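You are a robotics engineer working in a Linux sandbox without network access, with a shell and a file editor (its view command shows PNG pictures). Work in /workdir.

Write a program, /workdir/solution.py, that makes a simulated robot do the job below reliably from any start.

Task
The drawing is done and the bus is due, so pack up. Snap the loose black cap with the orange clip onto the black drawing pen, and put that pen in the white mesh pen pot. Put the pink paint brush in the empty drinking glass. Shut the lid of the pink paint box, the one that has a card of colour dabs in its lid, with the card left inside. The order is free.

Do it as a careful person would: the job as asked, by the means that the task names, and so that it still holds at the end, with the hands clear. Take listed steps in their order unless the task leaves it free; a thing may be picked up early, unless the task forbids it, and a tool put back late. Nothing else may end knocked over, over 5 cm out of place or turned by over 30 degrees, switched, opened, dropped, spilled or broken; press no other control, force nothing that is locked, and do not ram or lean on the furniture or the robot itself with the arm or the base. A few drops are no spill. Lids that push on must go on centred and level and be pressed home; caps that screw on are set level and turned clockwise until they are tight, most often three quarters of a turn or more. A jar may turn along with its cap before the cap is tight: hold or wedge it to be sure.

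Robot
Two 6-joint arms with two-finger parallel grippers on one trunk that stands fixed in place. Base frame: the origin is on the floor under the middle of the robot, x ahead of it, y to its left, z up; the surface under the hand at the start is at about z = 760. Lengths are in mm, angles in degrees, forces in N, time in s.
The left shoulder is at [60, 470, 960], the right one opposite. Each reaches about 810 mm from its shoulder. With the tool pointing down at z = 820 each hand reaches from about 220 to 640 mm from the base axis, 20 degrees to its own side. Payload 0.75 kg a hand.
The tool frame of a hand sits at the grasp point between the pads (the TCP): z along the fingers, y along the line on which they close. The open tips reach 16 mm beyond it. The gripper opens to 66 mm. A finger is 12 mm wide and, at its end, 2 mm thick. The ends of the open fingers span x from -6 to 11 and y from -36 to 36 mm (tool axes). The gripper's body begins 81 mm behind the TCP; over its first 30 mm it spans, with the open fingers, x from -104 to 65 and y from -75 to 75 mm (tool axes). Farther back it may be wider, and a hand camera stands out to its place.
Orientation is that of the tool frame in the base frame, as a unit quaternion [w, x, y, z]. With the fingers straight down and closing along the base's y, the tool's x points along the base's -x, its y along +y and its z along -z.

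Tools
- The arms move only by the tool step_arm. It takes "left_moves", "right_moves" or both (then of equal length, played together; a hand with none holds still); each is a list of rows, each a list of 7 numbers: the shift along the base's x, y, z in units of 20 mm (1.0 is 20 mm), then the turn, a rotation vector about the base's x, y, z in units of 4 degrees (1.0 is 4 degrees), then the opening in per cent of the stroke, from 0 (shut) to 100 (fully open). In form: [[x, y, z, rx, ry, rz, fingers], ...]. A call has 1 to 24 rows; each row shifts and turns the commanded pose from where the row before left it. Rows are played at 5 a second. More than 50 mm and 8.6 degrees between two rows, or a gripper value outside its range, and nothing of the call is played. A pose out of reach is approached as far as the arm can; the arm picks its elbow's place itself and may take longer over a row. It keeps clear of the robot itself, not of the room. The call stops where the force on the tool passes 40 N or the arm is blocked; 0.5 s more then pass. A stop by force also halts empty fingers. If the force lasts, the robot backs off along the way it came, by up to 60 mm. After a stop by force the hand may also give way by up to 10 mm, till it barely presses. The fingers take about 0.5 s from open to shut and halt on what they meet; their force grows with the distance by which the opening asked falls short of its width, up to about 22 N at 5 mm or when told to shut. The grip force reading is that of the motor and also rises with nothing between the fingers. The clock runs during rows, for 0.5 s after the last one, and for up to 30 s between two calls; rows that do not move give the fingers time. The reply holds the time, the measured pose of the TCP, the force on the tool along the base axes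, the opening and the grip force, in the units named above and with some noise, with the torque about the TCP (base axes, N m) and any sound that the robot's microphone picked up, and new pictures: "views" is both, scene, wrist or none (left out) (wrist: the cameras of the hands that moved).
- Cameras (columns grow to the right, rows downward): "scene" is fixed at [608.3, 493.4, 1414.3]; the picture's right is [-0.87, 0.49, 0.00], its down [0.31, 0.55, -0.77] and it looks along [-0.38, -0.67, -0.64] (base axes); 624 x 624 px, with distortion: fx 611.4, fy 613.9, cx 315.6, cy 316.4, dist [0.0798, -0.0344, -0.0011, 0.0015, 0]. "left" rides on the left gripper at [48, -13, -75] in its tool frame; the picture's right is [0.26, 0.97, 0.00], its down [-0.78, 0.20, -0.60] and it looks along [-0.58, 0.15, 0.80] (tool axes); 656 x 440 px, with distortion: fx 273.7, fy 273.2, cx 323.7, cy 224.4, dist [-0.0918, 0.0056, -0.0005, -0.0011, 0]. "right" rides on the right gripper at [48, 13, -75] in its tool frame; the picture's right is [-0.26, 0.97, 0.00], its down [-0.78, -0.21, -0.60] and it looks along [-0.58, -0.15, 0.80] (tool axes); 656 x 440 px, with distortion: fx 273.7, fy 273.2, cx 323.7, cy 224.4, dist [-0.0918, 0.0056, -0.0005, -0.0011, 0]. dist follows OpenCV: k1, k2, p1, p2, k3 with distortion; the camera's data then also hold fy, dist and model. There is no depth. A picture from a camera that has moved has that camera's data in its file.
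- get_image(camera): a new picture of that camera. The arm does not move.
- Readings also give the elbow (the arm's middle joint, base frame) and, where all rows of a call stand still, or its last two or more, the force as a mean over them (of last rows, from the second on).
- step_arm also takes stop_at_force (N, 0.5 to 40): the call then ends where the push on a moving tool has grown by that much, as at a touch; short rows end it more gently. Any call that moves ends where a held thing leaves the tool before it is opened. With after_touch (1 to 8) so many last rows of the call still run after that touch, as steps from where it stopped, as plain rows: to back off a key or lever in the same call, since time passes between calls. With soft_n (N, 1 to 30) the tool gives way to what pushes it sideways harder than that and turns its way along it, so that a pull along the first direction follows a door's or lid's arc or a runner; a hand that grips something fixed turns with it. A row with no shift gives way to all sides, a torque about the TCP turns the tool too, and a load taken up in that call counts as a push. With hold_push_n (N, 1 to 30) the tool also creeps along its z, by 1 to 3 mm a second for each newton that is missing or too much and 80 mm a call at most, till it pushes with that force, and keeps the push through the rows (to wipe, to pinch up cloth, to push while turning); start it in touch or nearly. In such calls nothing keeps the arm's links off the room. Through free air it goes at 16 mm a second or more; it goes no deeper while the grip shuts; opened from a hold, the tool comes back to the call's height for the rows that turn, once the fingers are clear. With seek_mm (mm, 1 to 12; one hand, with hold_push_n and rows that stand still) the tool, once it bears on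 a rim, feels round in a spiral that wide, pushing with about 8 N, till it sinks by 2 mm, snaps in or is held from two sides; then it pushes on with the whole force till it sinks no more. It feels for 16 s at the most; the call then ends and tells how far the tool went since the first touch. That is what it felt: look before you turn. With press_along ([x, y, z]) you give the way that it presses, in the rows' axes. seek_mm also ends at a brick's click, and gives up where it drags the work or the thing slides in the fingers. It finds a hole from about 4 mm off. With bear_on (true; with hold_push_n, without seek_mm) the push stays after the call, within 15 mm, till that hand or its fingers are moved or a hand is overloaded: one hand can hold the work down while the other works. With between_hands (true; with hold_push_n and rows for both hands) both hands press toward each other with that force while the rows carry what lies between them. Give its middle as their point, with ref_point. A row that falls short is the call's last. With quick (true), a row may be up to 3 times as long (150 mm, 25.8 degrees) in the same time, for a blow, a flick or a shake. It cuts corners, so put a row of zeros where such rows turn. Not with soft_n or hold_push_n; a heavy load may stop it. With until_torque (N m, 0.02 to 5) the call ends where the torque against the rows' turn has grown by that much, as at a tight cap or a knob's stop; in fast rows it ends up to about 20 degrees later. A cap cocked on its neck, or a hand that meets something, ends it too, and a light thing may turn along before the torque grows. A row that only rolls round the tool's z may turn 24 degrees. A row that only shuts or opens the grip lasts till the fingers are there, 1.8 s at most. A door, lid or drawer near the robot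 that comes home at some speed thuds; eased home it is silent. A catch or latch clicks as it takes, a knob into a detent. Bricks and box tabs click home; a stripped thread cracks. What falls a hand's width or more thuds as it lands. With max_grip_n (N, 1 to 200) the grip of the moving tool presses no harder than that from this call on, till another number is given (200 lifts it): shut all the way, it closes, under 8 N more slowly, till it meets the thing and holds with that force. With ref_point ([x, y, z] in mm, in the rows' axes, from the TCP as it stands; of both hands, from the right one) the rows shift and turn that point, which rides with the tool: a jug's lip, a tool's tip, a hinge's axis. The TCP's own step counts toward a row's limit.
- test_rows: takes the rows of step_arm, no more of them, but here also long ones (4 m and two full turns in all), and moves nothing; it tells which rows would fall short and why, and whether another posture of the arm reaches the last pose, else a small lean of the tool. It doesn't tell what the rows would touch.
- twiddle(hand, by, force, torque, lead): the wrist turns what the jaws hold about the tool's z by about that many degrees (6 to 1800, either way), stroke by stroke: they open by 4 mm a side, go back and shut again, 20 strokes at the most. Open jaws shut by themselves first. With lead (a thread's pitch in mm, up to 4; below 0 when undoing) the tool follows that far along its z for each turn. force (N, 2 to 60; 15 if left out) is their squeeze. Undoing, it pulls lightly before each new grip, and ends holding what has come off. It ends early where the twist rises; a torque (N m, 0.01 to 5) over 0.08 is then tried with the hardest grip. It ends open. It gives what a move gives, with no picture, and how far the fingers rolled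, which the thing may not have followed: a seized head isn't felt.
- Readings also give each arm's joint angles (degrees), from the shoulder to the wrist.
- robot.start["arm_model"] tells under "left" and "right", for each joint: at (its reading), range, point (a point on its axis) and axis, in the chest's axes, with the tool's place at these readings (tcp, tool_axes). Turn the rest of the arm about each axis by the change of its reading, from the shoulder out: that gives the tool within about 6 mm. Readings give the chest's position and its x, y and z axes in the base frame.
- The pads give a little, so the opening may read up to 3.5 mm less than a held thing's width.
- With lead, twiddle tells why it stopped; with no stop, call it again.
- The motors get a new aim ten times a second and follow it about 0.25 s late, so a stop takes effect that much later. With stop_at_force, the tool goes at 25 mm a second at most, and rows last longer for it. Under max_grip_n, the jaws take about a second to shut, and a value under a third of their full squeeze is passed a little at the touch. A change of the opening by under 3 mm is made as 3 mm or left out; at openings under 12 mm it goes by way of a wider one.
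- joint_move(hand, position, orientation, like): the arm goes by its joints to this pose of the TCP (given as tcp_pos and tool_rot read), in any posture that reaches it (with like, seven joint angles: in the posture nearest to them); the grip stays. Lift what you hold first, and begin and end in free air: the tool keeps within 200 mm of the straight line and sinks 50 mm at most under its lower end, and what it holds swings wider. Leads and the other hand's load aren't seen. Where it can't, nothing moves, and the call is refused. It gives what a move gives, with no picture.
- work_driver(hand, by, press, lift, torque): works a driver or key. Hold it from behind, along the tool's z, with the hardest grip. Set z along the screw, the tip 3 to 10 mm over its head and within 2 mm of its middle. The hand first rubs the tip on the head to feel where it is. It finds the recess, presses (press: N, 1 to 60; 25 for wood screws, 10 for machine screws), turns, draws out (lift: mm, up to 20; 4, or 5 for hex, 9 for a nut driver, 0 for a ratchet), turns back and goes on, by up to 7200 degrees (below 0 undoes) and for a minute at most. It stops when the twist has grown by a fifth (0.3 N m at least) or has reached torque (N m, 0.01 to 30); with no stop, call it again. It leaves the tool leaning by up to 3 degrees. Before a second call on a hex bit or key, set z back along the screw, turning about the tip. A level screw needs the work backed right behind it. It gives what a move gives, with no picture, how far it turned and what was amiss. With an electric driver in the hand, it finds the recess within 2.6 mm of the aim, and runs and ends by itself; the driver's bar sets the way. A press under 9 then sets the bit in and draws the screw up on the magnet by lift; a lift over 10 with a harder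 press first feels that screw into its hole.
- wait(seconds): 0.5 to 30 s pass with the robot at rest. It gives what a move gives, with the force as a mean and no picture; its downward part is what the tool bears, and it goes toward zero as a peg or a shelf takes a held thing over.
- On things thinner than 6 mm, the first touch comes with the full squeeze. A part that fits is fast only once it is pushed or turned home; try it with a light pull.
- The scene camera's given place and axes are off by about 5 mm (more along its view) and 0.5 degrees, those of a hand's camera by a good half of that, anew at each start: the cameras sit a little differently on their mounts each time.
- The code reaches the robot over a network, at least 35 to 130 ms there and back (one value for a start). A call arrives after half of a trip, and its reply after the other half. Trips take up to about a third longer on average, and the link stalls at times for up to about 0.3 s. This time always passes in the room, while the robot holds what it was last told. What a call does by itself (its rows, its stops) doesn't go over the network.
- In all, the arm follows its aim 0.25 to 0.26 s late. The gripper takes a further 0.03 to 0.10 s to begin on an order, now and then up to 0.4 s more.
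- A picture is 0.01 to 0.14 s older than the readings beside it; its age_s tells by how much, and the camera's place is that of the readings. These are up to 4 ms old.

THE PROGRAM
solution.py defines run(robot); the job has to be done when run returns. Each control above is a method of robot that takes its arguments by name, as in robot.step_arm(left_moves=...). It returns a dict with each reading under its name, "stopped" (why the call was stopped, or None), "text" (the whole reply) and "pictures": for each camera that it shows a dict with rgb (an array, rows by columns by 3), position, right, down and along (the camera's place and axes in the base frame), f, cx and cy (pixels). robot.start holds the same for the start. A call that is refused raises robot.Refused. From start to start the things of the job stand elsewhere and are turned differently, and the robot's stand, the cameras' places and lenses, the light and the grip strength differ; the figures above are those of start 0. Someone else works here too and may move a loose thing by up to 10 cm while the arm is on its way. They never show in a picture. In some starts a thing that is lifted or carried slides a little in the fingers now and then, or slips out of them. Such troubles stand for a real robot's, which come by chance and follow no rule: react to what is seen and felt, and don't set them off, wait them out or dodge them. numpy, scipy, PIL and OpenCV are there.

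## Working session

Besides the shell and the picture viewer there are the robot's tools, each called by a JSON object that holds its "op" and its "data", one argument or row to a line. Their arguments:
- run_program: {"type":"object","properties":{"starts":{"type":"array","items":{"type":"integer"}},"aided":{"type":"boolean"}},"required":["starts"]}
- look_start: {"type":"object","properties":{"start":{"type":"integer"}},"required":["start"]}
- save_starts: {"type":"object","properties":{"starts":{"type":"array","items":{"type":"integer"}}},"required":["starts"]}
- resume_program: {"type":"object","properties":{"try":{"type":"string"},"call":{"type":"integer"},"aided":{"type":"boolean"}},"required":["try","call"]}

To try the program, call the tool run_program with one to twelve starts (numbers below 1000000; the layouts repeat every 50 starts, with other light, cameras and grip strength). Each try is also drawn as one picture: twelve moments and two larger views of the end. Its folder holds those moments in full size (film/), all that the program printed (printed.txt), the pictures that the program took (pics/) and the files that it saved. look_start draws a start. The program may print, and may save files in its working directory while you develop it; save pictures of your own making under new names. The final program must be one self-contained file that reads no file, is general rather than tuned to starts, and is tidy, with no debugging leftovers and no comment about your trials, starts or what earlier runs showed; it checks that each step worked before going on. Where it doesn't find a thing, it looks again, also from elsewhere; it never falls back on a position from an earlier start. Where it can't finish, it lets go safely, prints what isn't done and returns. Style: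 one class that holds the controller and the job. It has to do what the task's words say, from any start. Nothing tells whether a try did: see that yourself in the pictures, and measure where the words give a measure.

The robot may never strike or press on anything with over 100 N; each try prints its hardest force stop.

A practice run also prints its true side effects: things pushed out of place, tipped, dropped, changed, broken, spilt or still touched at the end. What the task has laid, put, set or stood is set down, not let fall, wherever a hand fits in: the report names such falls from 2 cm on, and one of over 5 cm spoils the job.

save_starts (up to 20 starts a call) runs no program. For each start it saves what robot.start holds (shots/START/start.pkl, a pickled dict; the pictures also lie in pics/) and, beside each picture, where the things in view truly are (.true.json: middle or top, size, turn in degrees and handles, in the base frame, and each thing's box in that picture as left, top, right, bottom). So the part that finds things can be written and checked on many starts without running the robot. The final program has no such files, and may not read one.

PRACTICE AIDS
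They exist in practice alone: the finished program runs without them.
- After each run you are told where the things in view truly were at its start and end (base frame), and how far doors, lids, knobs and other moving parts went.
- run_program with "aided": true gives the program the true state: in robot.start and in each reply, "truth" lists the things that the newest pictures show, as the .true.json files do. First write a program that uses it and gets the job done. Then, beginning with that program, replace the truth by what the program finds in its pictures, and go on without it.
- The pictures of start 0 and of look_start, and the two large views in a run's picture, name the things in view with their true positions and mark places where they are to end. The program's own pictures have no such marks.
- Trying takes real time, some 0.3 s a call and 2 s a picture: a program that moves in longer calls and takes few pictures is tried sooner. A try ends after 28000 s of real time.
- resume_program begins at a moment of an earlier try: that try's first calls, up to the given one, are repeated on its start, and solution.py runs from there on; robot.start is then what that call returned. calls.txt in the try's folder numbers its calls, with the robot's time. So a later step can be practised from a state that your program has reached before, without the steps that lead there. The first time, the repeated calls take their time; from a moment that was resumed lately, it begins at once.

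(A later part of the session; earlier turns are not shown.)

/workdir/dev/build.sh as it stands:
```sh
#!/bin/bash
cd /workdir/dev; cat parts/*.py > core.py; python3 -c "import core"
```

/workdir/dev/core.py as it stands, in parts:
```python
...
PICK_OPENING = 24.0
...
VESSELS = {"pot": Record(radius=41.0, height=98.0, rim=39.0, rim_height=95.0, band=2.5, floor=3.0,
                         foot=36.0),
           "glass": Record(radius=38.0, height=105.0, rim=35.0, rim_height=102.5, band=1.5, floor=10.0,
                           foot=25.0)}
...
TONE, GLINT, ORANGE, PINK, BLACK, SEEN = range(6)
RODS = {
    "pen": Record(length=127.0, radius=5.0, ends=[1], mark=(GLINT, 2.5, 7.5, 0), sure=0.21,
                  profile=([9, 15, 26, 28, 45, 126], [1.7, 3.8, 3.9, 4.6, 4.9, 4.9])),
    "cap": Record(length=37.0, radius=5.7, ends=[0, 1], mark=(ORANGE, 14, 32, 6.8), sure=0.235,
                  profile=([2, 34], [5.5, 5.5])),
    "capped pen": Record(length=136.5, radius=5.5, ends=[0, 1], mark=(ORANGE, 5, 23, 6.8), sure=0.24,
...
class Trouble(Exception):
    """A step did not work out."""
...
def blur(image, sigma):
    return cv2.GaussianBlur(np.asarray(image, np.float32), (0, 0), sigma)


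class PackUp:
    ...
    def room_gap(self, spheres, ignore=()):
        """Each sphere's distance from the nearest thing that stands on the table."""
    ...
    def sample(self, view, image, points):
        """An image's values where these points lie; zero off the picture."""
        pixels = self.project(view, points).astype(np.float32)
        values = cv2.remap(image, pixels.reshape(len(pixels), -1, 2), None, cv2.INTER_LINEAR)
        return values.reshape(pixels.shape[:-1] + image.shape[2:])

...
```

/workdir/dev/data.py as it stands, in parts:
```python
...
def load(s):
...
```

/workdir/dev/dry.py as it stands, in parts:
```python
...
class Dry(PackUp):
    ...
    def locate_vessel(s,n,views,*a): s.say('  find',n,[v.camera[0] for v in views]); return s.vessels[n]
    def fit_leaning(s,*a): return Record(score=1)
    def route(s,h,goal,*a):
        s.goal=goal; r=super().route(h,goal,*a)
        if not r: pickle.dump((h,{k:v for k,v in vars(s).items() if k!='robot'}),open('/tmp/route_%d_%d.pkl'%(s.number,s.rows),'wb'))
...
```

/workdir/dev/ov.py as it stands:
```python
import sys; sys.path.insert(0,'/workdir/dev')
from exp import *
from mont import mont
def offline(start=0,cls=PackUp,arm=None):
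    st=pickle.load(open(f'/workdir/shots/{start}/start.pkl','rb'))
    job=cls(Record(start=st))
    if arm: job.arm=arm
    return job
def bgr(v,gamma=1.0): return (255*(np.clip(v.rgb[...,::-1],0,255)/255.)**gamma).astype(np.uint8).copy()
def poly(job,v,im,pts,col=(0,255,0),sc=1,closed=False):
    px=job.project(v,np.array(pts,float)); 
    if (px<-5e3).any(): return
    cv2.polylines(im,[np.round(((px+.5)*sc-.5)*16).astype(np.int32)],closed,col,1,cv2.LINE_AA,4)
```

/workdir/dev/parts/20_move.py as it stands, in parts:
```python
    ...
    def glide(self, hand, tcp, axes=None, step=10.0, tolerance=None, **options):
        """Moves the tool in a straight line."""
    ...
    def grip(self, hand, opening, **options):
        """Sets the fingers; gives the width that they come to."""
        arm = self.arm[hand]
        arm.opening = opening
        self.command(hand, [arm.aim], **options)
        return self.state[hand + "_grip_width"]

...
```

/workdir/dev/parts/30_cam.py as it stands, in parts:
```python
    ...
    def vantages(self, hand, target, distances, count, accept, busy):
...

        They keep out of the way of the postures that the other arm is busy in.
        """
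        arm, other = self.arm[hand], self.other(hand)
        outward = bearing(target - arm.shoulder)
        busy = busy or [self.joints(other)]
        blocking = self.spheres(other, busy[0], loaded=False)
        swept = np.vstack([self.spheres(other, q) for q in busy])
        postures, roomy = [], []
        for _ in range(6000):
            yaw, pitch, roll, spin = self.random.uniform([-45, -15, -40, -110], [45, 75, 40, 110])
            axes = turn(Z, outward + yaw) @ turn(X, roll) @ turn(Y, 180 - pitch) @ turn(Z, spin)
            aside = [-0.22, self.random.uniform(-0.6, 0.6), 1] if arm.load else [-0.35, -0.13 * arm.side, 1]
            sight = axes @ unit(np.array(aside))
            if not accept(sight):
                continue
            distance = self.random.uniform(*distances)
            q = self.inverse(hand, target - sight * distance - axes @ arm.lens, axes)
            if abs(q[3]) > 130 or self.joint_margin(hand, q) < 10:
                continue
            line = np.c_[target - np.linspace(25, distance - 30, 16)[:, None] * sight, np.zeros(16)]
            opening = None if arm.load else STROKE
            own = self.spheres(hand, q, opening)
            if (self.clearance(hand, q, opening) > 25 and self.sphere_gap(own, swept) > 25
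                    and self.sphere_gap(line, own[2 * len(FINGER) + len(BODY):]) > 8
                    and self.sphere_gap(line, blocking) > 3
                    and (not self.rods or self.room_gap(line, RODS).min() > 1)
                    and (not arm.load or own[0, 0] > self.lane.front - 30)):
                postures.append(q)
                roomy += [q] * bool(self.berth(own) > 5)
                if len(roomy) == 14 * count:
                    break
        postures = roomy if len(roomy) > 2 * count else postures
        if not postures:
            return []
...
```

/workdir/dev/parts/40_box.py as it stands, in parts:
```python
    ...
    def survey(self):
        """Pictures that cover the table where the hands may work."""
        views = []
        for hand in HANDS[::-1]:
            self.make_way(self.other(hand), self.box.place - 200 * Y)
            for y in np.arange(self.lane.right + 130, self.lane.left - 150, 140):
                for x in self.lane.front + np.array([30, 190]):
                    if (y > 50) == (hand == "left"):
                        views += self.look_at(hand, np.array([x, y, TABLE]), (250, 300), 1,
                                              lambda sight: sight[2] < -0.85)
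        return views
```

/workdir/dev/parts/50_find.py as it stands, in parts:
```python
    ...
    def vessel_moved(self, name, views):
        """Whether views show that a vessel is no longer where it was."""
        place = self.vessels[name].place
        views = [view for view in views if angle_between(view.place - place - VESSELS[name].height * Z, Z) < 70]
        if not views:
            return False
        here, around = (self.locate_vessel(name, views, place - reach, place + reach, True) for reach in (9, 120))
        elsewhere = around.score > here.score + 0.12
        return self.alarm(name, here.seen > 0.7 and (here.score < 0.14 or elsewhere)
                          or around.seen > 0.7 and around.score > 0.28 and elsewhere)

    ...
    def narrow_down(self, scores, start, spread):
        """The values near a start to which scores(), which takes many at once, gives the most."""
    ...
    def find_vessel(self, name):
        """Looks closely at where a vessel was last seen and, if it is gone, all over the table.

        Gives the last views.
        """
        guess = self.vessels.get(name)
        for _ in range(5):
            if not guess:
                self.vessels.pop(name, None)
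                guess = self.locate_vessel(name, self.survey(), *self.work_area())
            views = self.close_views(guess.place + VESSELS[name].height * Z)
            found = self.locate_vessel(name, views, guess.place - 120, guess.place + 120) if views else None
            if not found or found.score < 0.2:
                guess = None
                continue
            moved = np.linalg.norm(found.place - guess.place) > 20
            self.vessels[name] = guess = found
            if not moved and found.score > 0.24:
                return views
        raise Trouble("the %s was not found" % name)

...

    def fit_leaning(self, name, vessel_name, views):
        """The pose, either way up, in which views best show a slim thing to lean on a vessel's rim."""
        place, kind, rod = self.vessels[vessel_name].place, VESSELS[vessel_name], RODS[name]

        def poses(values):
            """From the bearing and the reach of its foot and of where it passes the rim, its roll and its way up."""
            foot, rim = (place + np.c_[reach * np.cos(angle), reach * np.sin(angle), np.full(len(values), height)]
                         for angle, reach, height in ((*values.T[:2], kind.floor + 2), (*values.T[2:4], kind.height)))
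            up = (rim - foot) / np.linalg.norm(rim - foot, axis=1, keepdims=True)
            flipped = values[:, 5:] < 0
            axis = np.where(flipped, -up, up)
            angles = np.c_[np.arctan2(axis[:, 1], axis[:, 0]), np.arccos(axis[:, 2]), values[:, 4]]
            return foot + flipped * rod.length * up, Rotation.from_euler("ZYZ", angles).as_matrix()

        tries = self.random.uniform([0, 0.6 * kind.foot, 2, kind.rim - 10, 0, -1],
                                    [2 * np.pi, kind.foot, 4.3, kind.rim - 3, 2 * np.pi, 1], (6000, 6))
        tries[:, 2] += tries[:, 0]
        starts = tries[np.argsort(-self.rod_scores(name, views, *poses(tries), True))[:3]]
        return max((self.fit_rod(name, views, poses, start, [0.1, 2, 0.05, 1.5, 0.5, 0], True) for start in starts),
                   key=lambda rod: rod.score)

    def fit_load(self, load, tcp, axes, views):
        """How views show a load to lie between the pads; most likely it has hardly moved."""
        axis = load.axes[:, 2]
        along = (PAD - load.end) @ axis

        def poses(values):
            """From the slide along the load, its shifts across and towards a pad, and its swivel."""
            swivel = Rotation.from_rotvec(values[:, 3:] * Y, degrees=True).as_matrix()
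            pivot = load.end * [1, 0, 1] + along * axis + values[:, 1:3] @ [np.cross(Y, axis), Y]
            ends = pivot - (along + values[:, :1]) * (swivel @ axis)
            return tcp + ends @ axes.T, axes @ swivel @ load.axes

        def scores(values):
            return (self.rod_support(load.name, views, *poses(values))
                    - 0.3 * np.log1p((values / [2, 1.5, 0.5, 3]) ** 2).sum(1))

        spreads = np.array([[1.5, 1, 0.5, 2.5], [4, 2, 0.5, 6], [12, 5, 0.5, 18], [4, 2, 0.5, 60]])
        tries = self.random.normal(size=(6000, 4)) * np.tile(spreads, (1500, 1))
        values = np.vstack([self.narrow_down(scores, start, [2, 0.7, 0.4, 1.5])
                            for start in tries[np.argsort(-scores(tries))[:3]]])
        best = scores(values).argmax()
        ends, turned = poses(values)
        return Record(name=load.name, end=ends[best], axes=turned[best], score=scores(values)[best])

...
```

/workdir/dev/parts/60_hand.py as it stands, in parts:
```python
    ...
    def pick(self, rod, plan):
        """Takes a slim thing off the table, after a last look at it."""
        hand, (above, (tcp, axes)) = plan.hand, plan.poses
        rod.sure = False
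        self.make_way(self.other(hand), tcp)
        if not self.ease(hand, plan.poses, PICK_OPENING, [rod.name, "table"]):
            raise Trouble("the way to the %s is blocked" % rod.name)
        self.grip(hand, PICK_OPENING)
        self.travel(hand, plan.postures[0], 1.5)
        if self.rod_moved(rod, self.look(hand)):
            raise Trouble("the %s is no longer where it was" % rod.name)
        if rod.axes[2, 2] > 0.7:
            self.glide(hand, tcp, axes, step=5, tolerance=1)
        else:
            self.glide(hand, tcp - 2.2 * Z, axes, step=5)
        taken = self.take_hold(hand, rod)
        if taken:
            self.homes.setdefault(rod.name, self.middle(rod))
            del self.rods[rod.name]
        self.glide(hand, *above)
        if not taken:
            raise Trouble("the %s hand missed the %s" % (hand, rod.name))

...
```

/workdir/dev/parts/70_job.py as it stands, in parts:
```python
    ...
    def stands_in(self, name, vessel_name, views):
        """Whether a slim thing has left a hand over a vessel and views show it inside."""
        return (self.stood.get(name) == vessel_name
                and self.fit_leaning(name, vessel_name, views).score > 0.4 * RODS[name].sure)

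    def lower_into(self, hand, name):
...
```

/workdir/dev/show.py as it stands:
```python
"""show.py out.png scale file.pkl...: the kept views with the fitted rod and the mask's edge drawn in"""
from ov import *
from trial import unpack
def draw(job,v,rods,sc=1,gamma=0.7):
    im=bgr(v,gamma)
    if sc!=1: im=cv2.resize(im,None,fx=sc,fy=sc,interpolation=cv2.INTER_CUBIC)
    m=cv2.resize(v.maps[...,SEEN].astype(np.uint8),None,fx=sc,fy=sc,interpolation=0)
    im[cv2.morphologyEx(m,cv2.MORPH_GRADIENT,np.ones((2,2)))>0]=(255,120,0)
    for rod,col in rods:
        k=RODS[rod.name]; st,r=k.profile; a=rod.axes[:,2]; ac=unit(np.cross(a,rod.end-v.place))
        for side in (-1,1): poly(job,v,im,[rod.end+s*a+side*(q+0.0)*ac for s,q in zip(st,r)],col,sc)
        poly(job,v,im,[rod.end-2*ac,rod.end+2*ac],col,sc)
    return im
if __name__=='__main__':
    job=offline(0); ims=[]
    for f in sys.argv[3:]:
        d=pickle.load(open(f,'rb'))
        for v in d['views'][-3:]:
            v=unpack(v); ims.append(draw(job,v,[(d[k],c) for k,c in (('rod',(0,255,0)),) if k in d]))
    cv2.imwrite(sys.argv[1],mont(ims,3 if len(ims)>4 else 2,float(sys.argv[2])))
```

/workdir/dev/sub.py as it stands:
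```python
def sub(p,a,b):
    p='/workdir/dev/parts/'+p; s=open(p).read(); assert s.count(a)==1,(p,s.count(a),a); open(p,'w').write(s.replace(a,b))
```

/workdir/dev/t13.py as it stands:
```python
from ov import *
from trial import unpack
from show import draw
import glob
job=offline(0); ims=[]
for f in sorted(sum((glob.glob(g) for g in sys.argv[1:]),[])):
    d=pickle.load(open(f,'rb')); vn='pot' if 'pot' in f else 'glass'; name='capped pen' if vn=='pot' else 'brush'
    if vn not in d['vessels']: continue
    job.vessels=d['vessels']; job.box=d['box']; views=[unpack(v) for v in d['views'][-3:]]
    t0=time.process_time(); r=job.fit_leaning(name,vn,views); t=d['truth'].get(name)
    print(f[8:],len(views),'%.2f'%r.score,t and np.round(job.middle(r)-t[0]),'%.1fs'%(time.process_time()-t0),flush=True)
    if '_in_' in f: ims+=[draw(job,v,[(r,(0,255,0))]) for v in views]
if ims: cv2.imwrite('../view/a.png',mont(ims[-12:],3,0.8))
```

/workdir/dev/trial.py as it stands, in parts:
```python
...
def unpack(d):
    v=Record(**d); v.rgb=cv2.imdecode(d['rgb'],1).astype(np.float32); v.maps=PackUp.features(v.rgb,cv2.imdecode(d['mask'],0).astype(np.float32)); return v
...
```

{"op": "run_program", "data": {
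  "starts": [0,22,28],
  "aided": true
}}

```text
start 0: the program ran to its end; ended at 629 s after 303 calls; force stops 0; side effects: none; picture: runs/031_start0/film.png
truly, at the start (base frame, mm): black drawing pen middle [480.0, -103.0, 765.0], turned 0.0 degrees; pen pot middle [560.0, -130.0, 809.0], turned -90.0 degrees; round paint brush middle [390.0, -248.0, 763.0], turned -69.0 degrees; drinking glass middle [484.0, -276.0, 813.0], turned 173.0 degrees; new paint box lid middle [489.0, 80.0, 836.0], turned to 112.7 degrees (shut 0.0, open 185.0); new umber paint pan middle [375.0, 92.0, 775.0], turned -90.0 degrees; new olive paint pan middle [375.0, 74.0, 775.0], turned -90.0 degrees; new sap green paint pan middle [375.0, 111.0, 775.0], turned -90.0 degrees; new sepia paint pan middle [375.0, 55.0, 775.0], turned -90.0 degrees; new sienna paint pan middle [375.0, 130.0, 775.0], turned -90.0 degrees; colour swatch card middle [487.0, 80.0, 834.0], turned -90.0 degrees; new slate paint pan middle [375.0, 37.0, 775.0], turned -90.0 degrees; new indigo paint pan middle [396.0, 92.0, 775.0], turned -90.0 degrees; new turquoise paint pan middle [396.0, 74.0, 775.0], turned -90.0 degrees; new black paint pan middle [375.0, 18.0, 775.0], turned -90.0 degrees; new sky blue paint pan middle [396.0, 111.0, 775.0], turned -90.0 degrees
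truly, at the end (base frame, mm): black drawing pen middle [563.0, -114.0, 831.0], turned -68.0 degrees; pen pot middle [560.0, -130.0, 809.0], turned -90.0 degrees; round paint brush middle [466.0, -265.0, 851.0], turned 148.0 degrees; drinking glass middle [484.0, -276.0, 813.0], turned 174.0 degrees; new paint box lid middle [397.0, 82.0, 788.0], turned to -0.0 degrees (shut 0.0, open 185.0); glass water jug middle [459.0, 447.0, 873.0], turned -90.0 degrees; desk lamp plug middle [390.0, -410.0, 772.0], turned -90.0 degrees; desk lamp cord middle [340.0, -531.0, 767.0]; new paint box middle [398.0, 82.0, 771.0], turned -91.0 degrees
truly, parts that move: new paint box lid turns from 0 (shut) to 185 (open) degrees: 112.7 at the start, -0 to 112.7 on the way, -0 at the end; desk lamp switch slides from 0 (shut) to 2 (open) mm: -0 at the start, -0 to -0 on the way, -0 at the end; pocket journal cover turns from 0 (shut) to 180 (open) degrees: 180 at the start, 180 to 180 on the way, 180 at the end; used paint box lid turns from 0 (shut) to 185 (open) degrees: 183.2 at the start, 183.2 to 183.2 on the way, 183.2 at the end; top sketchbook page turns from 0 (shut) to 178 (open) degrees: -0 at the start, -0 to -0 on the way, -0 at the end

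start 22: the program crashed; ended at 527 s after 250 calls; force stops 0; side effects: none; picture: runs/031_start22/film.png
truly, at the start (base frame, mm): black drawing pen middle [480.0, -53.0, 765.0], turned 0.0 degrees; pen pot middle [543.0, -98.0, 809.0], turned -83.0 degrees; round paint brush middle [446.0, -174.0, 763.0], turned 1.0 degrees; drinking glass middle [424.0, -266.0, 813.0], turned 120.0 degrees; new paint box lid middle [489.0, 130.0, 836.0], turned to 112.7 degrees (shut 0.0, open 185.0); new olive paint pan middle [375.0, 124.0, 775.0], turned -90.0 degrees; new umber paint pan middle [375.0, 142.0, 775.0], turned -90.0 degrees; new sepia paint pan middle [375.0, 105.0, 775.0], turned -90.0 degrees; new sap green paint pan middle [375.0, 161.0, 775.0], turned -90.0 degrees; new slate paint pan middle [375.0, 87.0, 775.0], turned -90.0 degrees; colour swatch card middle [487.0, 130.0, 834.0], turned -90.0 degrees; new sienna paint pan middle [375.0, 180.0, 775.0], turned -90.0 degrees; new black paint pan middle [375.0, 68.0, 775.0], turned -90.0 degrees; new turquoise paint pan middle [396.0, 124.0, 775.0], turned -90.0 degrees; new indigo paint pan middle [396.0, 142.0, 775.0], turned -90.0 degrees; new mint green paint pan middle [396.0, 105.0, 775.0], turned -90.0 degrees
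truly, at the end (base frame, mm): black drawing pen middle [549.0, -77.0, 834.0], turned -72.0 degrees; pen pot middle [543.0, -98.0, 809.0], turned -82.0 degrees; round paint brush middle [446.0, -174.0, 763.0], turned 1.0 degrees; drinking glass middle [424.0, -266.0, 813.0], turned 120.0 degrees; new paint box lid middle [399.0, 131.0, 788.0], turned to -0.0 degrees (shut 0.0, open 185.0); desk lamp plug middle [390.0, -360.0, 772.0], turned -90.0 degrees; glass water jug middle [459.0, 497.0, 873.0], turned -90.0 degrees; desk lamp cord middle [340.0, -481.0, 767.0]; new paint box middle [399.0, 131.0, 771.0], turned -90.0 degrees
truly, parts that move: new paint box lid turns from 0 (shut) to 185 (open) degrees: 112.7 at the start, -0 to 112.7 on the way, -0 at the end; top sketchbook page turns from 0 (shut) to 178 (open) degrees: -0 at the start, -0 to -0 on the way, -0 at the end; pocket journal cover turns from 0 (shut) to 180 (open) degrees: 180 at the start, 180 to 180 on the way, 180 at the end; used paint box lid turns from 0 (shut) to 185 (open) degrees: 183.2 at the start, 183.2 to 183.2 on the way, 183.2 at the end
Trouble: the capped pen is not seen in the pot
Traceback (most recent call last):
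  File "solution.py", line 4, in run
    Trial(Spy(robot)).work()
    ~~~~~~~~~~~~~~~~~~~~~~^^
  File "/workdir/dev/core.py", line 1834, in work
    self.achieve("putting the pen in the pot", self.stow, "capped pen", "pot")
    ~~~~~~~~~~~~^^^^^^^^^^^^^^^^^^^^^^^^^^^^^^^^^^^^^^^^^^^^^^^^^^^^^^^^^^^^^^
  File "/workdir/dev/core.py", line 1824, in achieve
    done = self.attempt(step, *things)
  File "/workdir/dev/trial.py", line 121, in attempt
    ok=super().attempt(logged,*a); s.recent=[]
  File "/workdir/dev/core.py", line 1814, in attempt
    step(*things)
    ~~~~^^^^^^^^^
  File "/workdir/dev/trial.py", line 119, in logged
    try: step(*a)
         ~~~~^^^^
  File "/workdir/dev/core.py", line 1760, in stow
    views = self.find_vessel(vessel_name)
  File "/workdir/dev/trial.py", line 40, in find_vessel
    v=super().find_vessel(name); r=s.vessels[name]; t=s.tr(name); s.say('found',name,'%.2f'%r.score,t and s.gauge and np.round((r.place-s.w(t['centre']))[:2],1),len(s.recent),'views'); s.keep('find_'+name); return v
  File "/workdir/dev/core.py", line 1263, in find_vessel
    guess = self.locate_vessel(name, self.survey(), *self.work_area())
  File "/workdir/dev/trial.py", line 46, in locate_vessel
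    r=super().locate_vessel(*a); s.located=getattr(s,'located',[])[-1:]+[r]; return r
  File "/workdir/dev/core.py", line 1082, in locate_vessel
    total = round_rim(weights, band) + 0.25
            ~~~~~~~~~^^^^^^^^^^^^^^^
  File "/workdir/dev/core.py", line 1080, in round_rim
    return cv2.filter2D(image.astype(np.float32), -1, kernel, borderType=cv2.BORDER_CONSTANT)
                        ^^^^^^^^^^^^
AttributeError: 'int' object has no attribute 'astype'

start 28: the program crashed; ended at 604 s after 273 calls; force stops 0; side effects: none; picture: runs/031_start28/film.png
truly, at the start (base frame, mm): black drawing pen middle [530.0, 97.0, 765.0], turned 0.0 degrees; pen pot middle [596.0, -62.0, 809.0], turned 2.0 degrees; round paint brush middle [390.0, -102.0, 763.0], turned 92.0 degrees; drinking glass middle [535.0, -229.0, 813.0], turned -46.0 degrees; new paint box lid middle [539.0, 280.0, 836.0], turned to 112.7 degrees (shut 0.0, open 185.0); black pen cap middle [440.0, 179.0, 778.0], turned -90.0 degrees; new black paint pan middle [425.0, 218.0, 775.0], turned -90.0 degrees; new slate paint pan middle [425.0, 237.0, 775.0], turned -90.0 degrees; new deep green paint pan middle [446.0, 218.0, 775.0], turned -90.0 degrees; new sepia paint pan middle [425.0, 255.0, 775.0], turned -90.0 degrees; new cobalt paint pan middle [446.0, 237.0, 775.0], turned -90.0 degrees; new olive paint pan middle [425.0, 274.0, 775.0], turned -90.0 degrees; new mint green paint pan middle [446.0, 255.0, 775.0], turned -90.0 degrees; new violet paint pan middle [466.0, 218.0, 775.0], turned -90.0 degrees; new scarlet paint pan middle [466.0, 237.0, 775.0], turned -90.0 degrees; new umber paint pan middle [425.0, 292.0, 775.0], turned -90.0 degrees
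truly, at the end (base frame, mm): black drawing pen middle [581.0, -71.0, 831.0], turned 176.0 degrees; pen pot middle [596.0, -62.0, 809.0], turned 2.0 degrees; round paint brush middle [390.0, -102.0, 763.0], turned 92.0 degrees; drinking glass middle [535.0, -229.0, 813.0], turned -46.0 degrees; new paint box lid middle [447.0, 281.0, 788.0], turned to -0.0 degrees (shut 0.0, open 185.0); desk lamp cord middle [390.0, -332.0, 767.0]; desk lamp plug middle [440.0, -210.0, 772.0], turned -90.0 degrees; new paint box middle [447.0, 281.0, 771.0], turned -90.0 degrees; desk lamp middle [529.0, -540.0, 988.0], turned 110.0 degrees; desk lamp switch middle [445.0, -521.0, 782.0], slid to -0.0 (shut 0.0, open 2.0)
truly, parts that move: new paint box lid turns from 0 (shut) to 185 (open) degrees: 112.7 at the start, -0 to 112.7 on the way, -0 at the end; desk lamp switch slides from 0 (shut) to 2 (open) mm: -0 at the start, -0 to -0 on the way, -0 at the end; pocket journal cover turns from 0 (shut) to 180 (open) degrees: 180 at the start, 180 to 180 on the way, 180 at the end; top sketchbook page turns from 0 (shut) to 178 (open) degrees: -0 at the start, -0 to -0 on the way, -0 at the end; used paint box lid turns from 0 (shut) to 185 (open) degrees: 183.2 at the start, 183.2 to 183.2 on the way, 183.2 at the end
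Trouble: the capped pen is not seen in the pot
Traceback (most recent call last):
  File "solution.py", line 4, in run
    Trial(Spy(robot)).work()
    ~~~~~~~~~~~~~~~~~~~~~~^^
  File "/workdir/dev/core.py", line 1834, in work
    self.achieve("putting the pen in the pot", self.stow, "capped pen", "pot")
    ~~~~~~~~~~~~^^^^^^^^^^^^^^^^^^^^^^^^^^^^^^^^^^^^^^^^^^^^^^^^^^^^^^^^^^^^^^
  File "/workdir/dev/core.py", line 1824, in achieve
    done = self.attempt(step, *things)
  File "/workdir/dev/trial.py", line 121, in attempt
    ok=super().attempt(logged,*a); s.recent=[]
  File "/workdir/dev/core.py", line 1814, in attempt
    step(*things)
    ~~~~^^^^^^^^^
  File "/workdir/dev/trial.py", line 119, in logged
    try: step(*a)
         ~~~~^^^^
  File "/workdir/dev/core.py", line 1760, in stow
    views = self.find_vessel(vessel_name)
  File "/workdir/dev/trial.py", line 40, in find_vessel
    v=super().find_vessel(name); r=s.vessels[name]; t=s.tr(name); s.say('found',name,'%.2f'%r.score,t and s.gauge and np.round((r.place-s.w(t['centre']))[:2],1),len(s.recent),'views'); s.keep('find_'+name); return v
  File "/workdir/dev/core.py", line 1263, in find_vessel
    guess = self.locate_vessel(name, self.survey(), *self.work_area())
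  File "/workdir/dev/trial.py", line 46, in locate_vessel
    r=super().locate_vessel(*a); s.located=getattr(s,'located',[])[-1:]+[r]; return r
  File "/workdir/dev/core.py", line 1082, in locate_vessel
    total = round_rim(weights, band) + 0.25
            ~~~~~~~~~^^^^^^^^^^^^^^^
  File "/workdir/dev/core.py", line 1080, in round_rim
    return cv2.filter2D(image.astype(np.float32), -1, kernel, borderType=cv2.BORDER_CONSTANT)
                        ^^^^^^^^^^^^
AttributeError: 'int' object has no attribute 'astype'
```

```bash
cd /workdir; for s in 0 22 28; do echo == $s; grep -v 'state saved\|box seen' runs/031_start$s/out.txt | cut -c1-230; done
```

```text
== 0
66 t129 box [399.73  80.24 760.  ] -0.0 119.5
97 t177 stock pot 0.48 glass 0.44 brush 0.63 pen 0.35 cap 0.37
97 t177 DONE take_stock
101 t193   watcher [('right', 310, 53)]
  [call 113 t 219.4 ] heard: click
115 t222 DONE shut_lid
125 t238 found cap 0.39 err [0.3 1.  0.5] tilt 0/0 3 views
135 t261     check pot False rrr here 0.43 seen 1.0 around 0.43 seen 1.0
135 t261     check glass False rrr here 0.29 seen 0.6 around 0.29 seen 0.6
135 t261 found pen 0.37 err [0.8 0.7 0. ] tilt 90/90 3 views
135 t261   pick pen right [  0.3   1.    1.  -18.   -1. ] score 19 [ 45.  44.  80. -16.  43. -34.]
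140 t274   hover moved False 0.40 [-0.2  0.2  0. ]
142 t277     grip right 8.5 tip z 3.9
144 t280   picked along 58.2 off 7.9 slant 87.4 width 8.5
144 t280   pick cap left [ 0.3  0.9  0.9 -0.5 -0.5] score 18 [ 53.  49.  67.  13.  48. -40.]
149 t292   hover moved False 0.17 [ 1.2 -3.   0. ]
153 t297     grip left 10.8 tip z 15.3
155 t299   picked along 23.8 off -1.4 slant 160.5 width 10.8
155 t299   meeting (87, array([391., -17., 838., -90., 177.,  54., -92.]))
166 t340   inspect pen 12.0 3 | was along 58.2 off 7.9 slant 87.4 err [ 0.3  0.  -0.4] tilt 3/4 | now along 57.6 off 8.6 slant 88.9 err [ 0.8  0.3 -1.3] tilt 4/4
  [call 174 t 358.2 ] the left tool went since the first touch: [1.6, -2.3, -10.9] | heard: snap | stopped in row 2 (left hand): it sank and bears again, or is held from two sides; the commanded pose is now the measured one
174 t358     push 12 4 [-0.3 -1.3 26.4]
181 t371 DONE cap_pen
193 t391 found pot 0.53 [ 0.3 -0.6] 3 views
193 t391   plan_stow left None
193 t391   meeting (92, array([ 393.,  -65.,  810., -101.,  109.,  180.,   -7.]))
197 t427     ~ SLID pen left [-2.5  3.1  0.9] down is [-0.8 -0.   0.6]
206 t442   inspect capped pen 17.6 3 | was along 13.2 off -1.4 slant -19.5 err [ 1.3 -0.1  0.9] tilt 71/71 | now along 13.7 off -0.2 slant -19.3 err [ 1.5  0.9 -0.2] tilt 71/71
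215 t455     ~ SLID pen right [-32.9  -0.2  14.9] down is [ 0.8 -0.1  0.6]
217 t462   plan_stow right (45, array([ 72.,  17., 180.]))
222 t475   watcher [('left', 271, 36)]
228 t488     check pot False lr here 0.28 seen 1.0 around 0.29 seen 1.0
228 t488   inspect capped pen 5.5 2 | was along 118.6 off -0.5 slant -121.4 err [ 0.5 -1.3 -1.9] tilt 17/163 | now along 115.3 off 1.1 slant -121.1 err [1.2 0.9 0.9] tilt 17/163
228 t488   plan_stow right (45, array([ 80.,  17., 180.]))
237 t500     check pot False lr here 0.31 seen 0.5 around 0.31 seen 0.5
237 t500   let go right capped pen [773.0, 898.0] err [0.7 1.6 0.4] tilt 17/162
244 t507   stands in True 0.17
244 t507 DONE stow capped pen pot
257 t535 found glass 0.37 [1.4 1.4] 3 views
269 t568     check glass False rrr here 0.33 seen 1.0 around 0.33 seen 1.0
269 t568 found brush 0.67 err [ 1.2 -1.1  0.8] tilt 0/1 3 views
269 t568   pick brush right [ 0.3  1.   0.8 18.  -0.1] score 17 [ 11.  26. 124.  64.  36.  20.]
273 t576   hover moved False 0.50 [ 0.2 -0.4  0. ]
275 t580     grip right 4.8 tip z 3.6
277 t582   picked along 137.9 off 7.2 slant 119.2 width 4.8
277 t582   plan_stow right (45, array([144.,  17., -67.]))
281 t592   watcher [('left', 280, 25)]
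283 t600     ~ SLID brush right [1.3 1.5 3.3] down is [0.8 0.3 0.6]
287 t602     check glass False lr here 0.32 seen 1.0 around 0.32 seen 1.0
287 t602   inspect brush 12.0 2 | was along 137.9 off 7.2 slant 119.2 err [-1.1 -0.8  5.1] tilt 73/92 | now along 142.1 off 10.5 slant 119.9 err [0.8 2.2 0.7] tilt 74/92
287 t602   plan_stow right (45, array([148.,  17., -60.]))
294 t613     check glass False lr here 0.38 seen 1.3 around 0.38 seen 1.3
294 t613   let go right brush [768.0, 953.0] err [-0.2  2.1 -0.2] tilt 74/90
301 t620   stands in True 0.31
301 t620 DONE stow brush glass
== 22
62 t108 box [398.08 133.12 760.  ] 0.5 115.0
94 t159 stock pot 0.43 glass 0.45 brush 0.64 pen 0.27 cap 0.44
94 t159 DONE take_stock
98 t175   watcher [('right', 340, 46)]
  [call 109 t 200.5 ] heard: click
111 t203 DONE shut_lid
123 t226     check pot False lll here 0.43 seen 1.8 around 0.45 seen 3.5
123 t226     check glass False lll here 0.43 seen 1.8 around 0.45 seen 3.5
123 t226 found cap 0.30 err [-0.3  1.5  0.5] tilt 0/0 3 views
134 t253 found pen 0.29 err [0.9 0.3 0. ] tilt 90/90 3 views
134 t253   pick pen right [  0.    1.    0.8 -18.   -1. ] score 4 [ 48.  49.  69. -13.  45. -35.]
139 t265   hover moved False 0.31 [-0.5  0.8  0. ]
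141 t268     grip right 8.4 tip z 3.5
143 t271   picked along 58.8 off 7.0 slant 83.1 width 8.4
143 t271   pick cap left [ 0.4  0.8  1.  -0.1 -0.6] score 23 [ 50.  42.  79.  11.  46. -40.]
148 t283   hover moved False 0.18 [ 1.5 -0.5  0. ]
152 t288     grip left 10.8 tip z 14.6
154 t290   picked along 23.3 off -0.7 slant 165.3 width 10.7
154 t290   meeting (91, array([ 391.,   -4.,  824., -104.,  175.,   40.,  -92.]))
166 t339   inspect pen 6.9 3 | was along 58.8 off 7.0 slant 83.1 err [-0.4 -0.9  0.4] tilt 4/5 | now along 58.2 off 8.1 slant 84.1 err [ 0.4 -0.3 -0.4] tilt 5/5
  [call 175 t 360.2 ] the left tool went since the first touch: [0.9, -1.3, -7.6] | heard: snap | stopped in row 2 (left hand): it sank and bears again, or is held from two sides; the commanded pose is now the measured one
175 t360     push 12 4 [-0.  -1.  27.1]
182 t373 DONE cap_pen
194 t398 found pot 0.50 [ 1.7 -0. ] 3 views
194 t398   plan_stow left None
194 t398   meeting (94, array([ 400.,  -49.,  806., -116.,  116., -128.,  -13.]))
206 t445   inspect capped pen 12.1 3 | was along 13.7 off -0.7 slant -14.7 err [-0.2  0.1  0.4] tilt 64/64 | now along 14.6 off 0.5 slant -14.1 err [ 1.6  0.6 -0.2] tilt 64/64
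216 t462     ~ SLID pen right [-31.7  -0.3   4.3] down is [0.7 0.6 0.5]
218 t468   plan_stow right (45, array([  79.,   16., -180.]))
224 t482   watcher [('left', 216, 28)]
226 t493     ~ SLID pen right [ 3.6 -2.5  4.3] down is [-0.8 -0.   0.6]
226 t493     ~ SLID cap right [ 6.  -3.2  8.8] down is [-0.8 -0.   0.6]
230 t495     check pot False lr here 0.34 seen 1.0 around 0.34 seen 1.0
230 t495   inspect capped pen 6.5 2 | was along 113.5 off -0.9 slant -112.2 err [ 1.3 -5.2 -2.5] tilt 16/171 | now along 114.3 off -2.4 slant -117.3 err [ 1.7 -3.3 -3.9] tilt 11/171
230 t495   plan_stow right (44, array([  73.,   15., -180.]))
240 t508     check pot False lr here 0.36 seen 0.5 around 0.37 seen 0.5
240 t508   let go right capped pen [775.0, 901.0] err [ 1.2 -2.3 -3.8] tilt 14/168
247 t514   stands in False 0.05
247 t514 TROUBLE stow capped pen pot : Trouble('the capped pen is not seen in the pot')
== 28
63 t114 box [451.03 278.3  760.  ] -0.7 115.0
94 t164 stock pot 0.43 glass 0.35 brush 0.55 pen 0.17 cap 0.25
94 t164 DONE take_stock
98 t181   watcher [('right', 355, 33)]
  [call 112 t 208.9 ] heard: click
114 t212 DONE shut_lid
128 t246     check pot False lll here 0.43 seen 1.7 around 0.35 seen 1.2
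128 t246     check glass False lll here 0.43 seen 1.7 around 0.35 seen 1.2
128 t246 found cap 0.36 err [1.  1.1 0.5] tilt 0/0 3 views
139 t272 found pen 0.23 err [0.9 1.  0. ] tilt 90/90 3 views
139 t272   pick pen left [ 0.4  1.   0.7 -7.8 -0.8] score 33 [ 30.  46.  76.  22.  43. 103.]
145 t280   hover moved False 0.31 [ 0.2 -2.8  0. ]
147 t284     grip left 8.3 tip z 2.2
149 t286   picked along 106.2 off 5.6 slant 111.4 width 8.3
149 t286   meeting (95, array([452.,  11., 797.,  36.,  40., -89.,  71.]))
161 t330     ~ SLID pen left [-0.4 -3.4  1. ] down is [0.7 0.6 0.3]
161 t330   inspect pen 7.9 3 | was along 106.2 off 5.6 slant 111.4 err [ 2.4  2.1 -0.2] tilt 40/140 | now along 107.3 off 4.1 slant 111.7 err [ 1.1  2.7 -1. ] tilt 40/140
177 t363   pick cap left [0.2 1.  0.9 0.  0.9] score 30 [ 43.  44.  76. -15.  71. 133.]
182 t373   hover moved False 0.37 [-0.5 -0.4  0. ]
184 t376     grip left 10.9 tip z 13.9
186 t379   picked along 22.8 off 0.3 slant 163.2 width 10.9
186 t379   meeting (92, array([446.,  63., 823., -72., 180.,  70., -96.]))
198 t429     ~ SLID cap left [ 2.5 -2.4 -0.5] down is [0.4 0.9 0.3]
198 t429   inspect pen 6.1 3 | was along 54.1 off -1.2 slant 81.5 err [ 0.4 -0.7 -0.5] tilt 0/1 | now along 55.4 off 1.1 slant 81.4 err [2.2 0.7 0.9] tilt 0/1
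  [call 206 t 447.3 ] the left tool went since the first touch: [0.0, -1.4, -11.2] | heard: snap | stopped in row 2 (left hand): it sank and bears again, or is held from two sides; the commanded pose is now the measured one
206 t447     push 12 4 [-0.4 -0.5 28.5]
209 t450     ~ SLID pen left [-21.5   0.7  34.2] down is [0.3 0.  0.9]
213 t460 DONE cap_pen
225 t483 found pot 0.51 [3.2 0.2] 3 views
225 t483   plan_stow left None
225 t483   meeting (93, array([ 442.,   47.,  817., -113.,  109.,  -92.,  -44.]))
236 t528   inspect capped pen 14.2 3 | was along 14.2 off 0.3 slant -16.8 err [ 2.5  0.1 -0.3] tilt 70/70 | now along 14.3 off 0.6 slant -16.2 err [ 3.4 -0.1 -0.3] tilt 70/70
244 t542     ~ SLID pen right [-32.    0.6  21.2] down is [0.6 0.6 0.4]
246 t548   plan_stow right (43, array([-155.,   15.,  -15.]))
251 t563   watcher [('left', 271, 36)]
257 t575     check pot False lr here 0.45 seen 1.0 around 0.45 seen 1.0
257 t575   inspect capped pen 5.5 2 | was along 120.0 off -0.2 slant -121.2 err [ 3.8  0.4 -1.3] tilt 15/165 | now along 121.0 off -1.3 slant -120.8 err [ 2.7  0.3 -2.5] tilt 15/165
257 t575   plan_stow right (44, array([-157.,   16.,  -12.]))
263 t585     check pot False lr here 0.38 seen 0.6 around 0.39 seen 0.6
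263 t585   let go right capped pen [776.0, 901.0] err [ 2.5  1.4 -2.4] tilt 16/164
270 t591   stands in False 0.08
270 t591 TROUBLE stow capped pen pot : Trouble('the capped pen is not seen in the pot')
```

```bash
cd /workdir/dev; export OMP_NUM_THREADS=1; python3 t13.py '../runs/031_*/v*_in_pot.pkl'
```

```text
031_start0/v09_in_pot.pkl 2 0.16 [-0. -6. -6.] 0.6s
031_start22/v09_in_pot.pkl 2 0.02 [ -1. -28. -11.] 0.5s
031_start28/v10_in_pot.pkl 2 0.08 [ 6.  8. -6.] 0.5s
```

View /workdir/view/a.png

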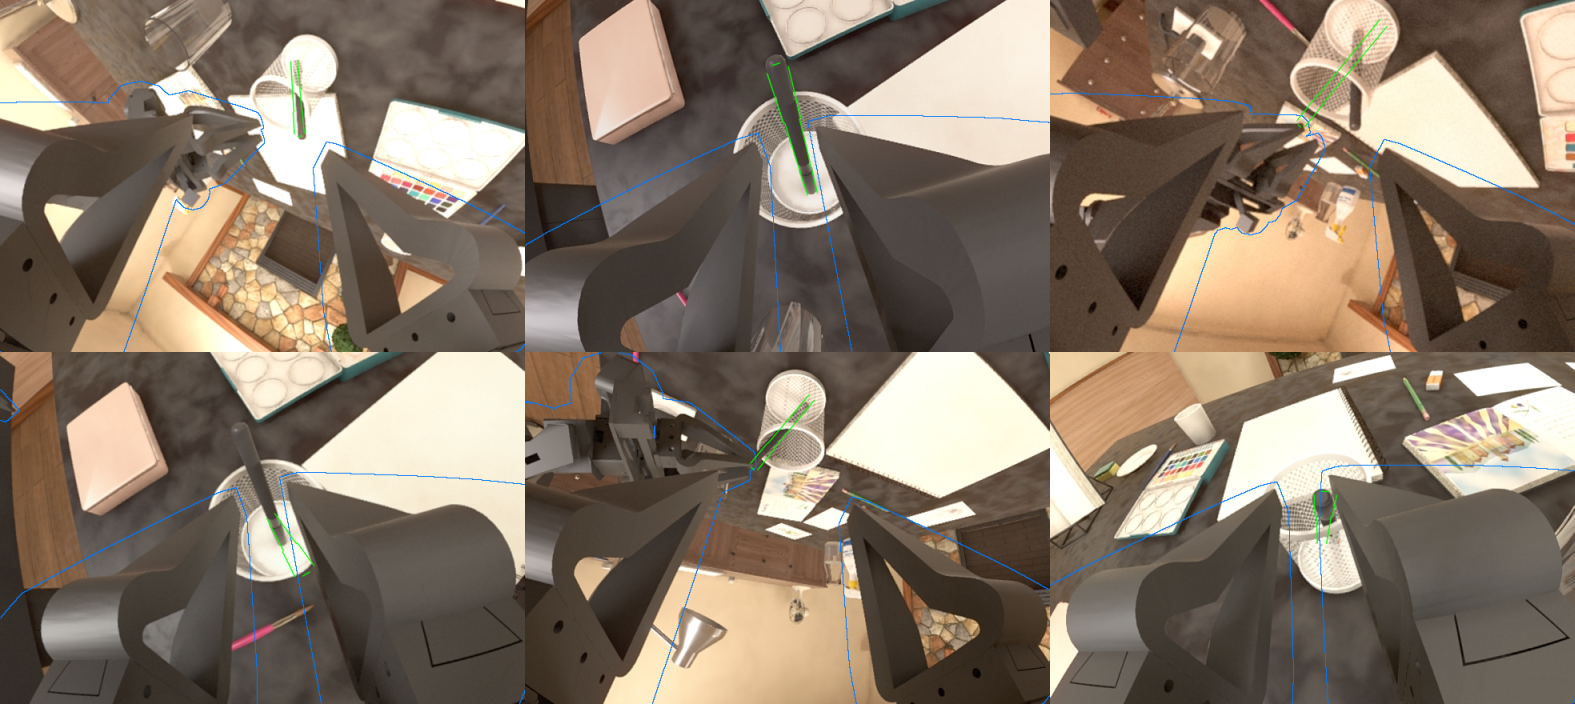

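```bash
cd /workdir/dev; export OMP_NUM_THREADS=1; python3 - <<'E'
from sub import sub
sub('50_find.py','''        tries = self.random.uniform([0, 0.6 * kind.foot, 2, kind.rim - 10, 0, -1],
                                    [2 * np.pi, kind.foot, 4.3, kind.rim - 3, 2 * np.pi, 1], (6000, 6))
        tries[:, 2] += tries[:, 0]
''','''        tries = self.random.uniform([0, 0, 0, kind.rim - 9, 0, -1],
                                    [2 * np.pi, kind.foot, 2 * np.pi, kind.rim - 4, 2 * np.pi, 1], (15000, 6))
''')
E
./build.sh; python3 t13.py '../runs/03*/v*_in_*.pkl' '../runs/03[01]*/v*find_pot.pkl' '../runs/02[6-9]*/v*find_pot.pkl' | sort -k1.13 | awk '{print $1,$2,$3,$4,$5,$6,$7}' | column -c 200
```

```text
bash: column: command not found
```

```bash
cd /workdir/dev; export OMP_NUM_THREADS=1; python3 t13.py '../runs/03*/v*_in_*.pkl'; python3 t13.py '../runs/03[01]*/v*find_pot.pkl' '../runs/02[6-9]*/v*find_pot.pkl' | awk '{printf "%s ", $3}'; echo;  python3 t13.py '../runs/03[01]*/v*find_glass.pkl' | awk '{printf "%s ", $3}'
```

```text
030_start0/v29_in_glass.pkl 2 0.27 [ 3. -1.  2.] 1.1s
030_start16/v18_in_pot.pkl 2 0.12 [ 2. -1.  3.] 1.0s
030_start16/v24_in_glass.pkl 2 0.34 [ 3. -1. -1.] 1.0s
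030_start2/v15_in_pot.pkl 2 0.30 [-4. 19.  7.] 1.1s
030_start2/v20_in_glass.pkl 2 0.41 [2. 3. 2.] 1.0s
031_start0/v09_in_pot.pkl 2 0.17 [ 0. -3. -5.] 1.0s
031_start0/v14_in_glass.pkl 2 0.31 [-0.  2.  2.] 1.0s
031_start22/v09_in_pot.pkl 2 0.08 [ 2.  1. -6.] 1.1s
031_start28/v10_in_pot.pkl 2 0.15 [  5. -15.  -6.] 1.1s
-0.06 -0.05 -0.04 -0.05 -0.05 0.01 -0.04 0.05 0.05 0.02 -0.07 -0.07 -0.07 -0.07 0.06 -0.05 -0.08 
0.13 0.11 0.13 0.11 0.10 0.12 0.13 0.13 0.11 0.12 
```

```bash
cd /workdir/dev; export OMP_NUM_THREADS=1; python3 - <<'E'
s=open('parts/50_find.py').read()
i=s.index('    def fit_leaning'); j=s.index('    def fit_load')
s=s[:i]+'''    def streak_in(self, vessel_name, views):
        """How clearly views show a streak from a vessel's floor to its rim: dark in the pot, pink in the glass."""
        place, kind = self.vessels[vessel_name].place, VESSELS[vessel_name]
        images = [np.dstack([-2.5 * blur(view.maps[..., TONE], 1) if vessel_name == "pot"
                             else 2 * view.maps[..., PINK], view.maps[..., SEEN]]) for view in views]

        def scores(values):
            """From the bearings of its foot and of where it leans on the rim, and how far out the foot is."""
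            foot, rim = (place + np.c_[reach * np.cos(angle), reach * np.sin(angle), 0 * angle + height]
                         for angle, reach, height in ((values[:, 0], values[:, 2], kind.floor),
                                                      (values[:, 1], kind.rim - 6, kind.height)))
            spine = np.linspace(foot, rim, 12, axis=1)
            total, count = 0, 4
            for view, image in zip(views, images):
                across = np.cross(rim - foot, foot - view.place)[:, None]
                across *= 9 / np.linalg.norm(across, axis=2, keepdims=True)
                left, middle, right = (self.sample(view, image, spine + side * across) for side in (-1, 0, 1))
                seen = (left * middle * right)[..., 1]
                total += (seen * np.clip(middle - np.maximum(left, right), -0.5, 1)[..., 0]).sum(1)
                count += seen.sum(1)
            return total / count

        tries = self.random.uniform(0, [2 * np.pi, 2 * np.pi, kind.foot], (10000, 3))
        return scores(self.narrow_down(scores, tries[scores(tries).argmax()], [0.1, 0.05, 2]))[0]

'''+s[j:]
open('parts/50_find.py','w').write(s)
E
./build.sh; cat > t13.py <<'E'
from ov import *
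from trial import unpack
import glob
job=offline(0)
for g in sys.argv[1:]:
  print(g,end=': ')
  for f in sorted(glob.glob(g)):
    d=pickle.load(open(f,'rb')); vn='pot' if 'pot' in f else 'glass'
    if vn not in d['vessels']: continue
    job.vessels=d['vessels']; views=[unpack(v) for v in d['views'][-3:]]
    print('%.2f'%job.streak_in(vn,views),end=' ',flush=True)
  print()
E
python3 t13.py '../runs/03*/v*_in_pot.pkl' '../runs/0[23]*/v*find_pot.pkl' '../runs/03*/v*_in_glass.pkl' '../runs/0[23]*/v*find_glass.pkl'
```

```text
../runs/03*/v*_in_pot.pkl: 0.55 0.75 0.72 0.74 0.64 
../runs/0[23]*/v*find_pot.pkl: 0.09 0.03 0.05 0.08 0.04 0.07 0.04 0.06 0.12 0.12 0.13 0.09 0.03 0.08 0.10 0.29 0.01 0.05 
../runs/03*/v*_in_glass.pkl: 0.81 0.75 0.80 0.65 
../runs/0[23]*/v*find_glass.pkl: 0.09 0.06 0.01 0.07 0.00 0.00 0.00 0.03 0.02 0.04 0.08 
```

```bash
cd /workdir/dev; export OMP_NUM_THREADS=1; python3 - <<'E'
from sub import sub
sub('70_job.py','''        return (self.stood.get(name) == vessel_name
                and self.fit_leaning(name, vessel_name, views).score > 0.4 * RODS[name].sure)
''','''        return self.stood.get(name) == vessel_name and self.streak_in(vessel_name, views) > 0.33
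''')
sub('30_cam.py','''        postures, roomy = [], []
''','''        aimed_at = [name for name, vessel in self.vessels.items() if np.linalg.norm((target - vessel.place)[:2]) < 50]
        postures, roomy = [], []
''')
sub('30_cam.py','self.room_gap(line, RODS).min() > 1','self.room_gap(line, [*RODS, *aimed_at]).min() > 1')
sub('40_box.py','''                                              lambda sight: sight[2] < -0.85)
        return views
''','''                                              lambda sight: sight[2] < -0.85)
        if not views:
            raise Trouble("no hand gets a view of the table")
        return views
''')
sub('50_find.py','''            found = self.locate_vessel(name, views, guess.place - 120, guess.place + 120) if views else None
            if not found or found.score < 0.2:
''','''            if not views:
                raise Trouble("no hand gets a view of the %s" % name)
            found = self.locate_vessel(name, views, guess.place - 120, guess.place + 120)
            if found.score < 0.2:
''')
s=open('trial.py').read()
s=s.replace("    def fit_leaning(s,*a):\n        r=super().fit_leaning(*a); s.standing=r.score; return r\n","    def streak_in(s,*a):\n        s.standing=super().streak_in(*a); return s.standing\n")
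open('trial.py','w').write(s)
s=open('dry.py').read()
s=s.replace("def fit_leaning(s,*a): return Record(score=1)","def streak_in(s,*a): return 1")
open('dry.py','w').write(s)
E
./build.sh
```

```text
(no output)
```

```bash
cd /workdir/dev; export OMP_NUM_THREADS=1; python3 - <<'E'
from sub import sub
sub('60_hand.py','''            self.glide(hand, tcp - 2.2 * Z, axes, step=5)
''','''            narrow = 2 * RODS[rod.name].radius + 5
            rise = (PICK_OPENING - narrow) / 2 * abs(axes[2, 1])  # of the lower finger, as it closes that far
            self.glide(hand, tcp - 2.2 * Z, axes, step=5)
            self.grip(hand, narrow)
            self.glide(hand, tcp - (2.2 + rise) * Z, axes)
''')
E
./build.sh; python3 - <<'E'
import sys; sys.path.insert(0,'/workdir/dev')
from ov import *
import glob
for f in sorted(glob.glob('/workdir/runs/0[23]*_start2/v0[12]*.pkl')):
    d=pickle.load(open(f,'rb')); print(f,d['truth'].get('glass'),d['vessels'].get('glass'))
E
```

```text
/workdir/runs/026_start2/v01_find_pen.pkl (array([ 520.14, -101.74,  813.  ]), -63.0, 0) namespace(place=array([ 520.32, -101.73,  760.  ]), radius=38.0, height=105.0, score=np.float32(0.3200821))
/workdir/runs/026_start2/v02_hover_pen.pkl (array([ 520.14, -101.74,  813.  ]), -63.0, 0) namespace(place=array([ 520.32, -101.73,  760.  ]), radius=38.0, height=105.0, score=np.float32(0.3200821))
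/workdir/runs/030_start2/v01_find_cap.pkl (array([ 520.51, -101.38,  813.  ]), -63.0, 0) namespace(place=array([ 523.19, -100.23,  760.  ]), score=np.float32(0.36770335), seen=np.float32(2.3348274))
/workdir/runs/030_start2/v02_find_pen.pkl (array([ 520.51, -101.38,  813.  ]), -63.0, 0) namespace(place=array([ 523.19, -100.23,  760.  ]), score=np.float32(0.36770335), seen=np.float32(2.3348274))
```

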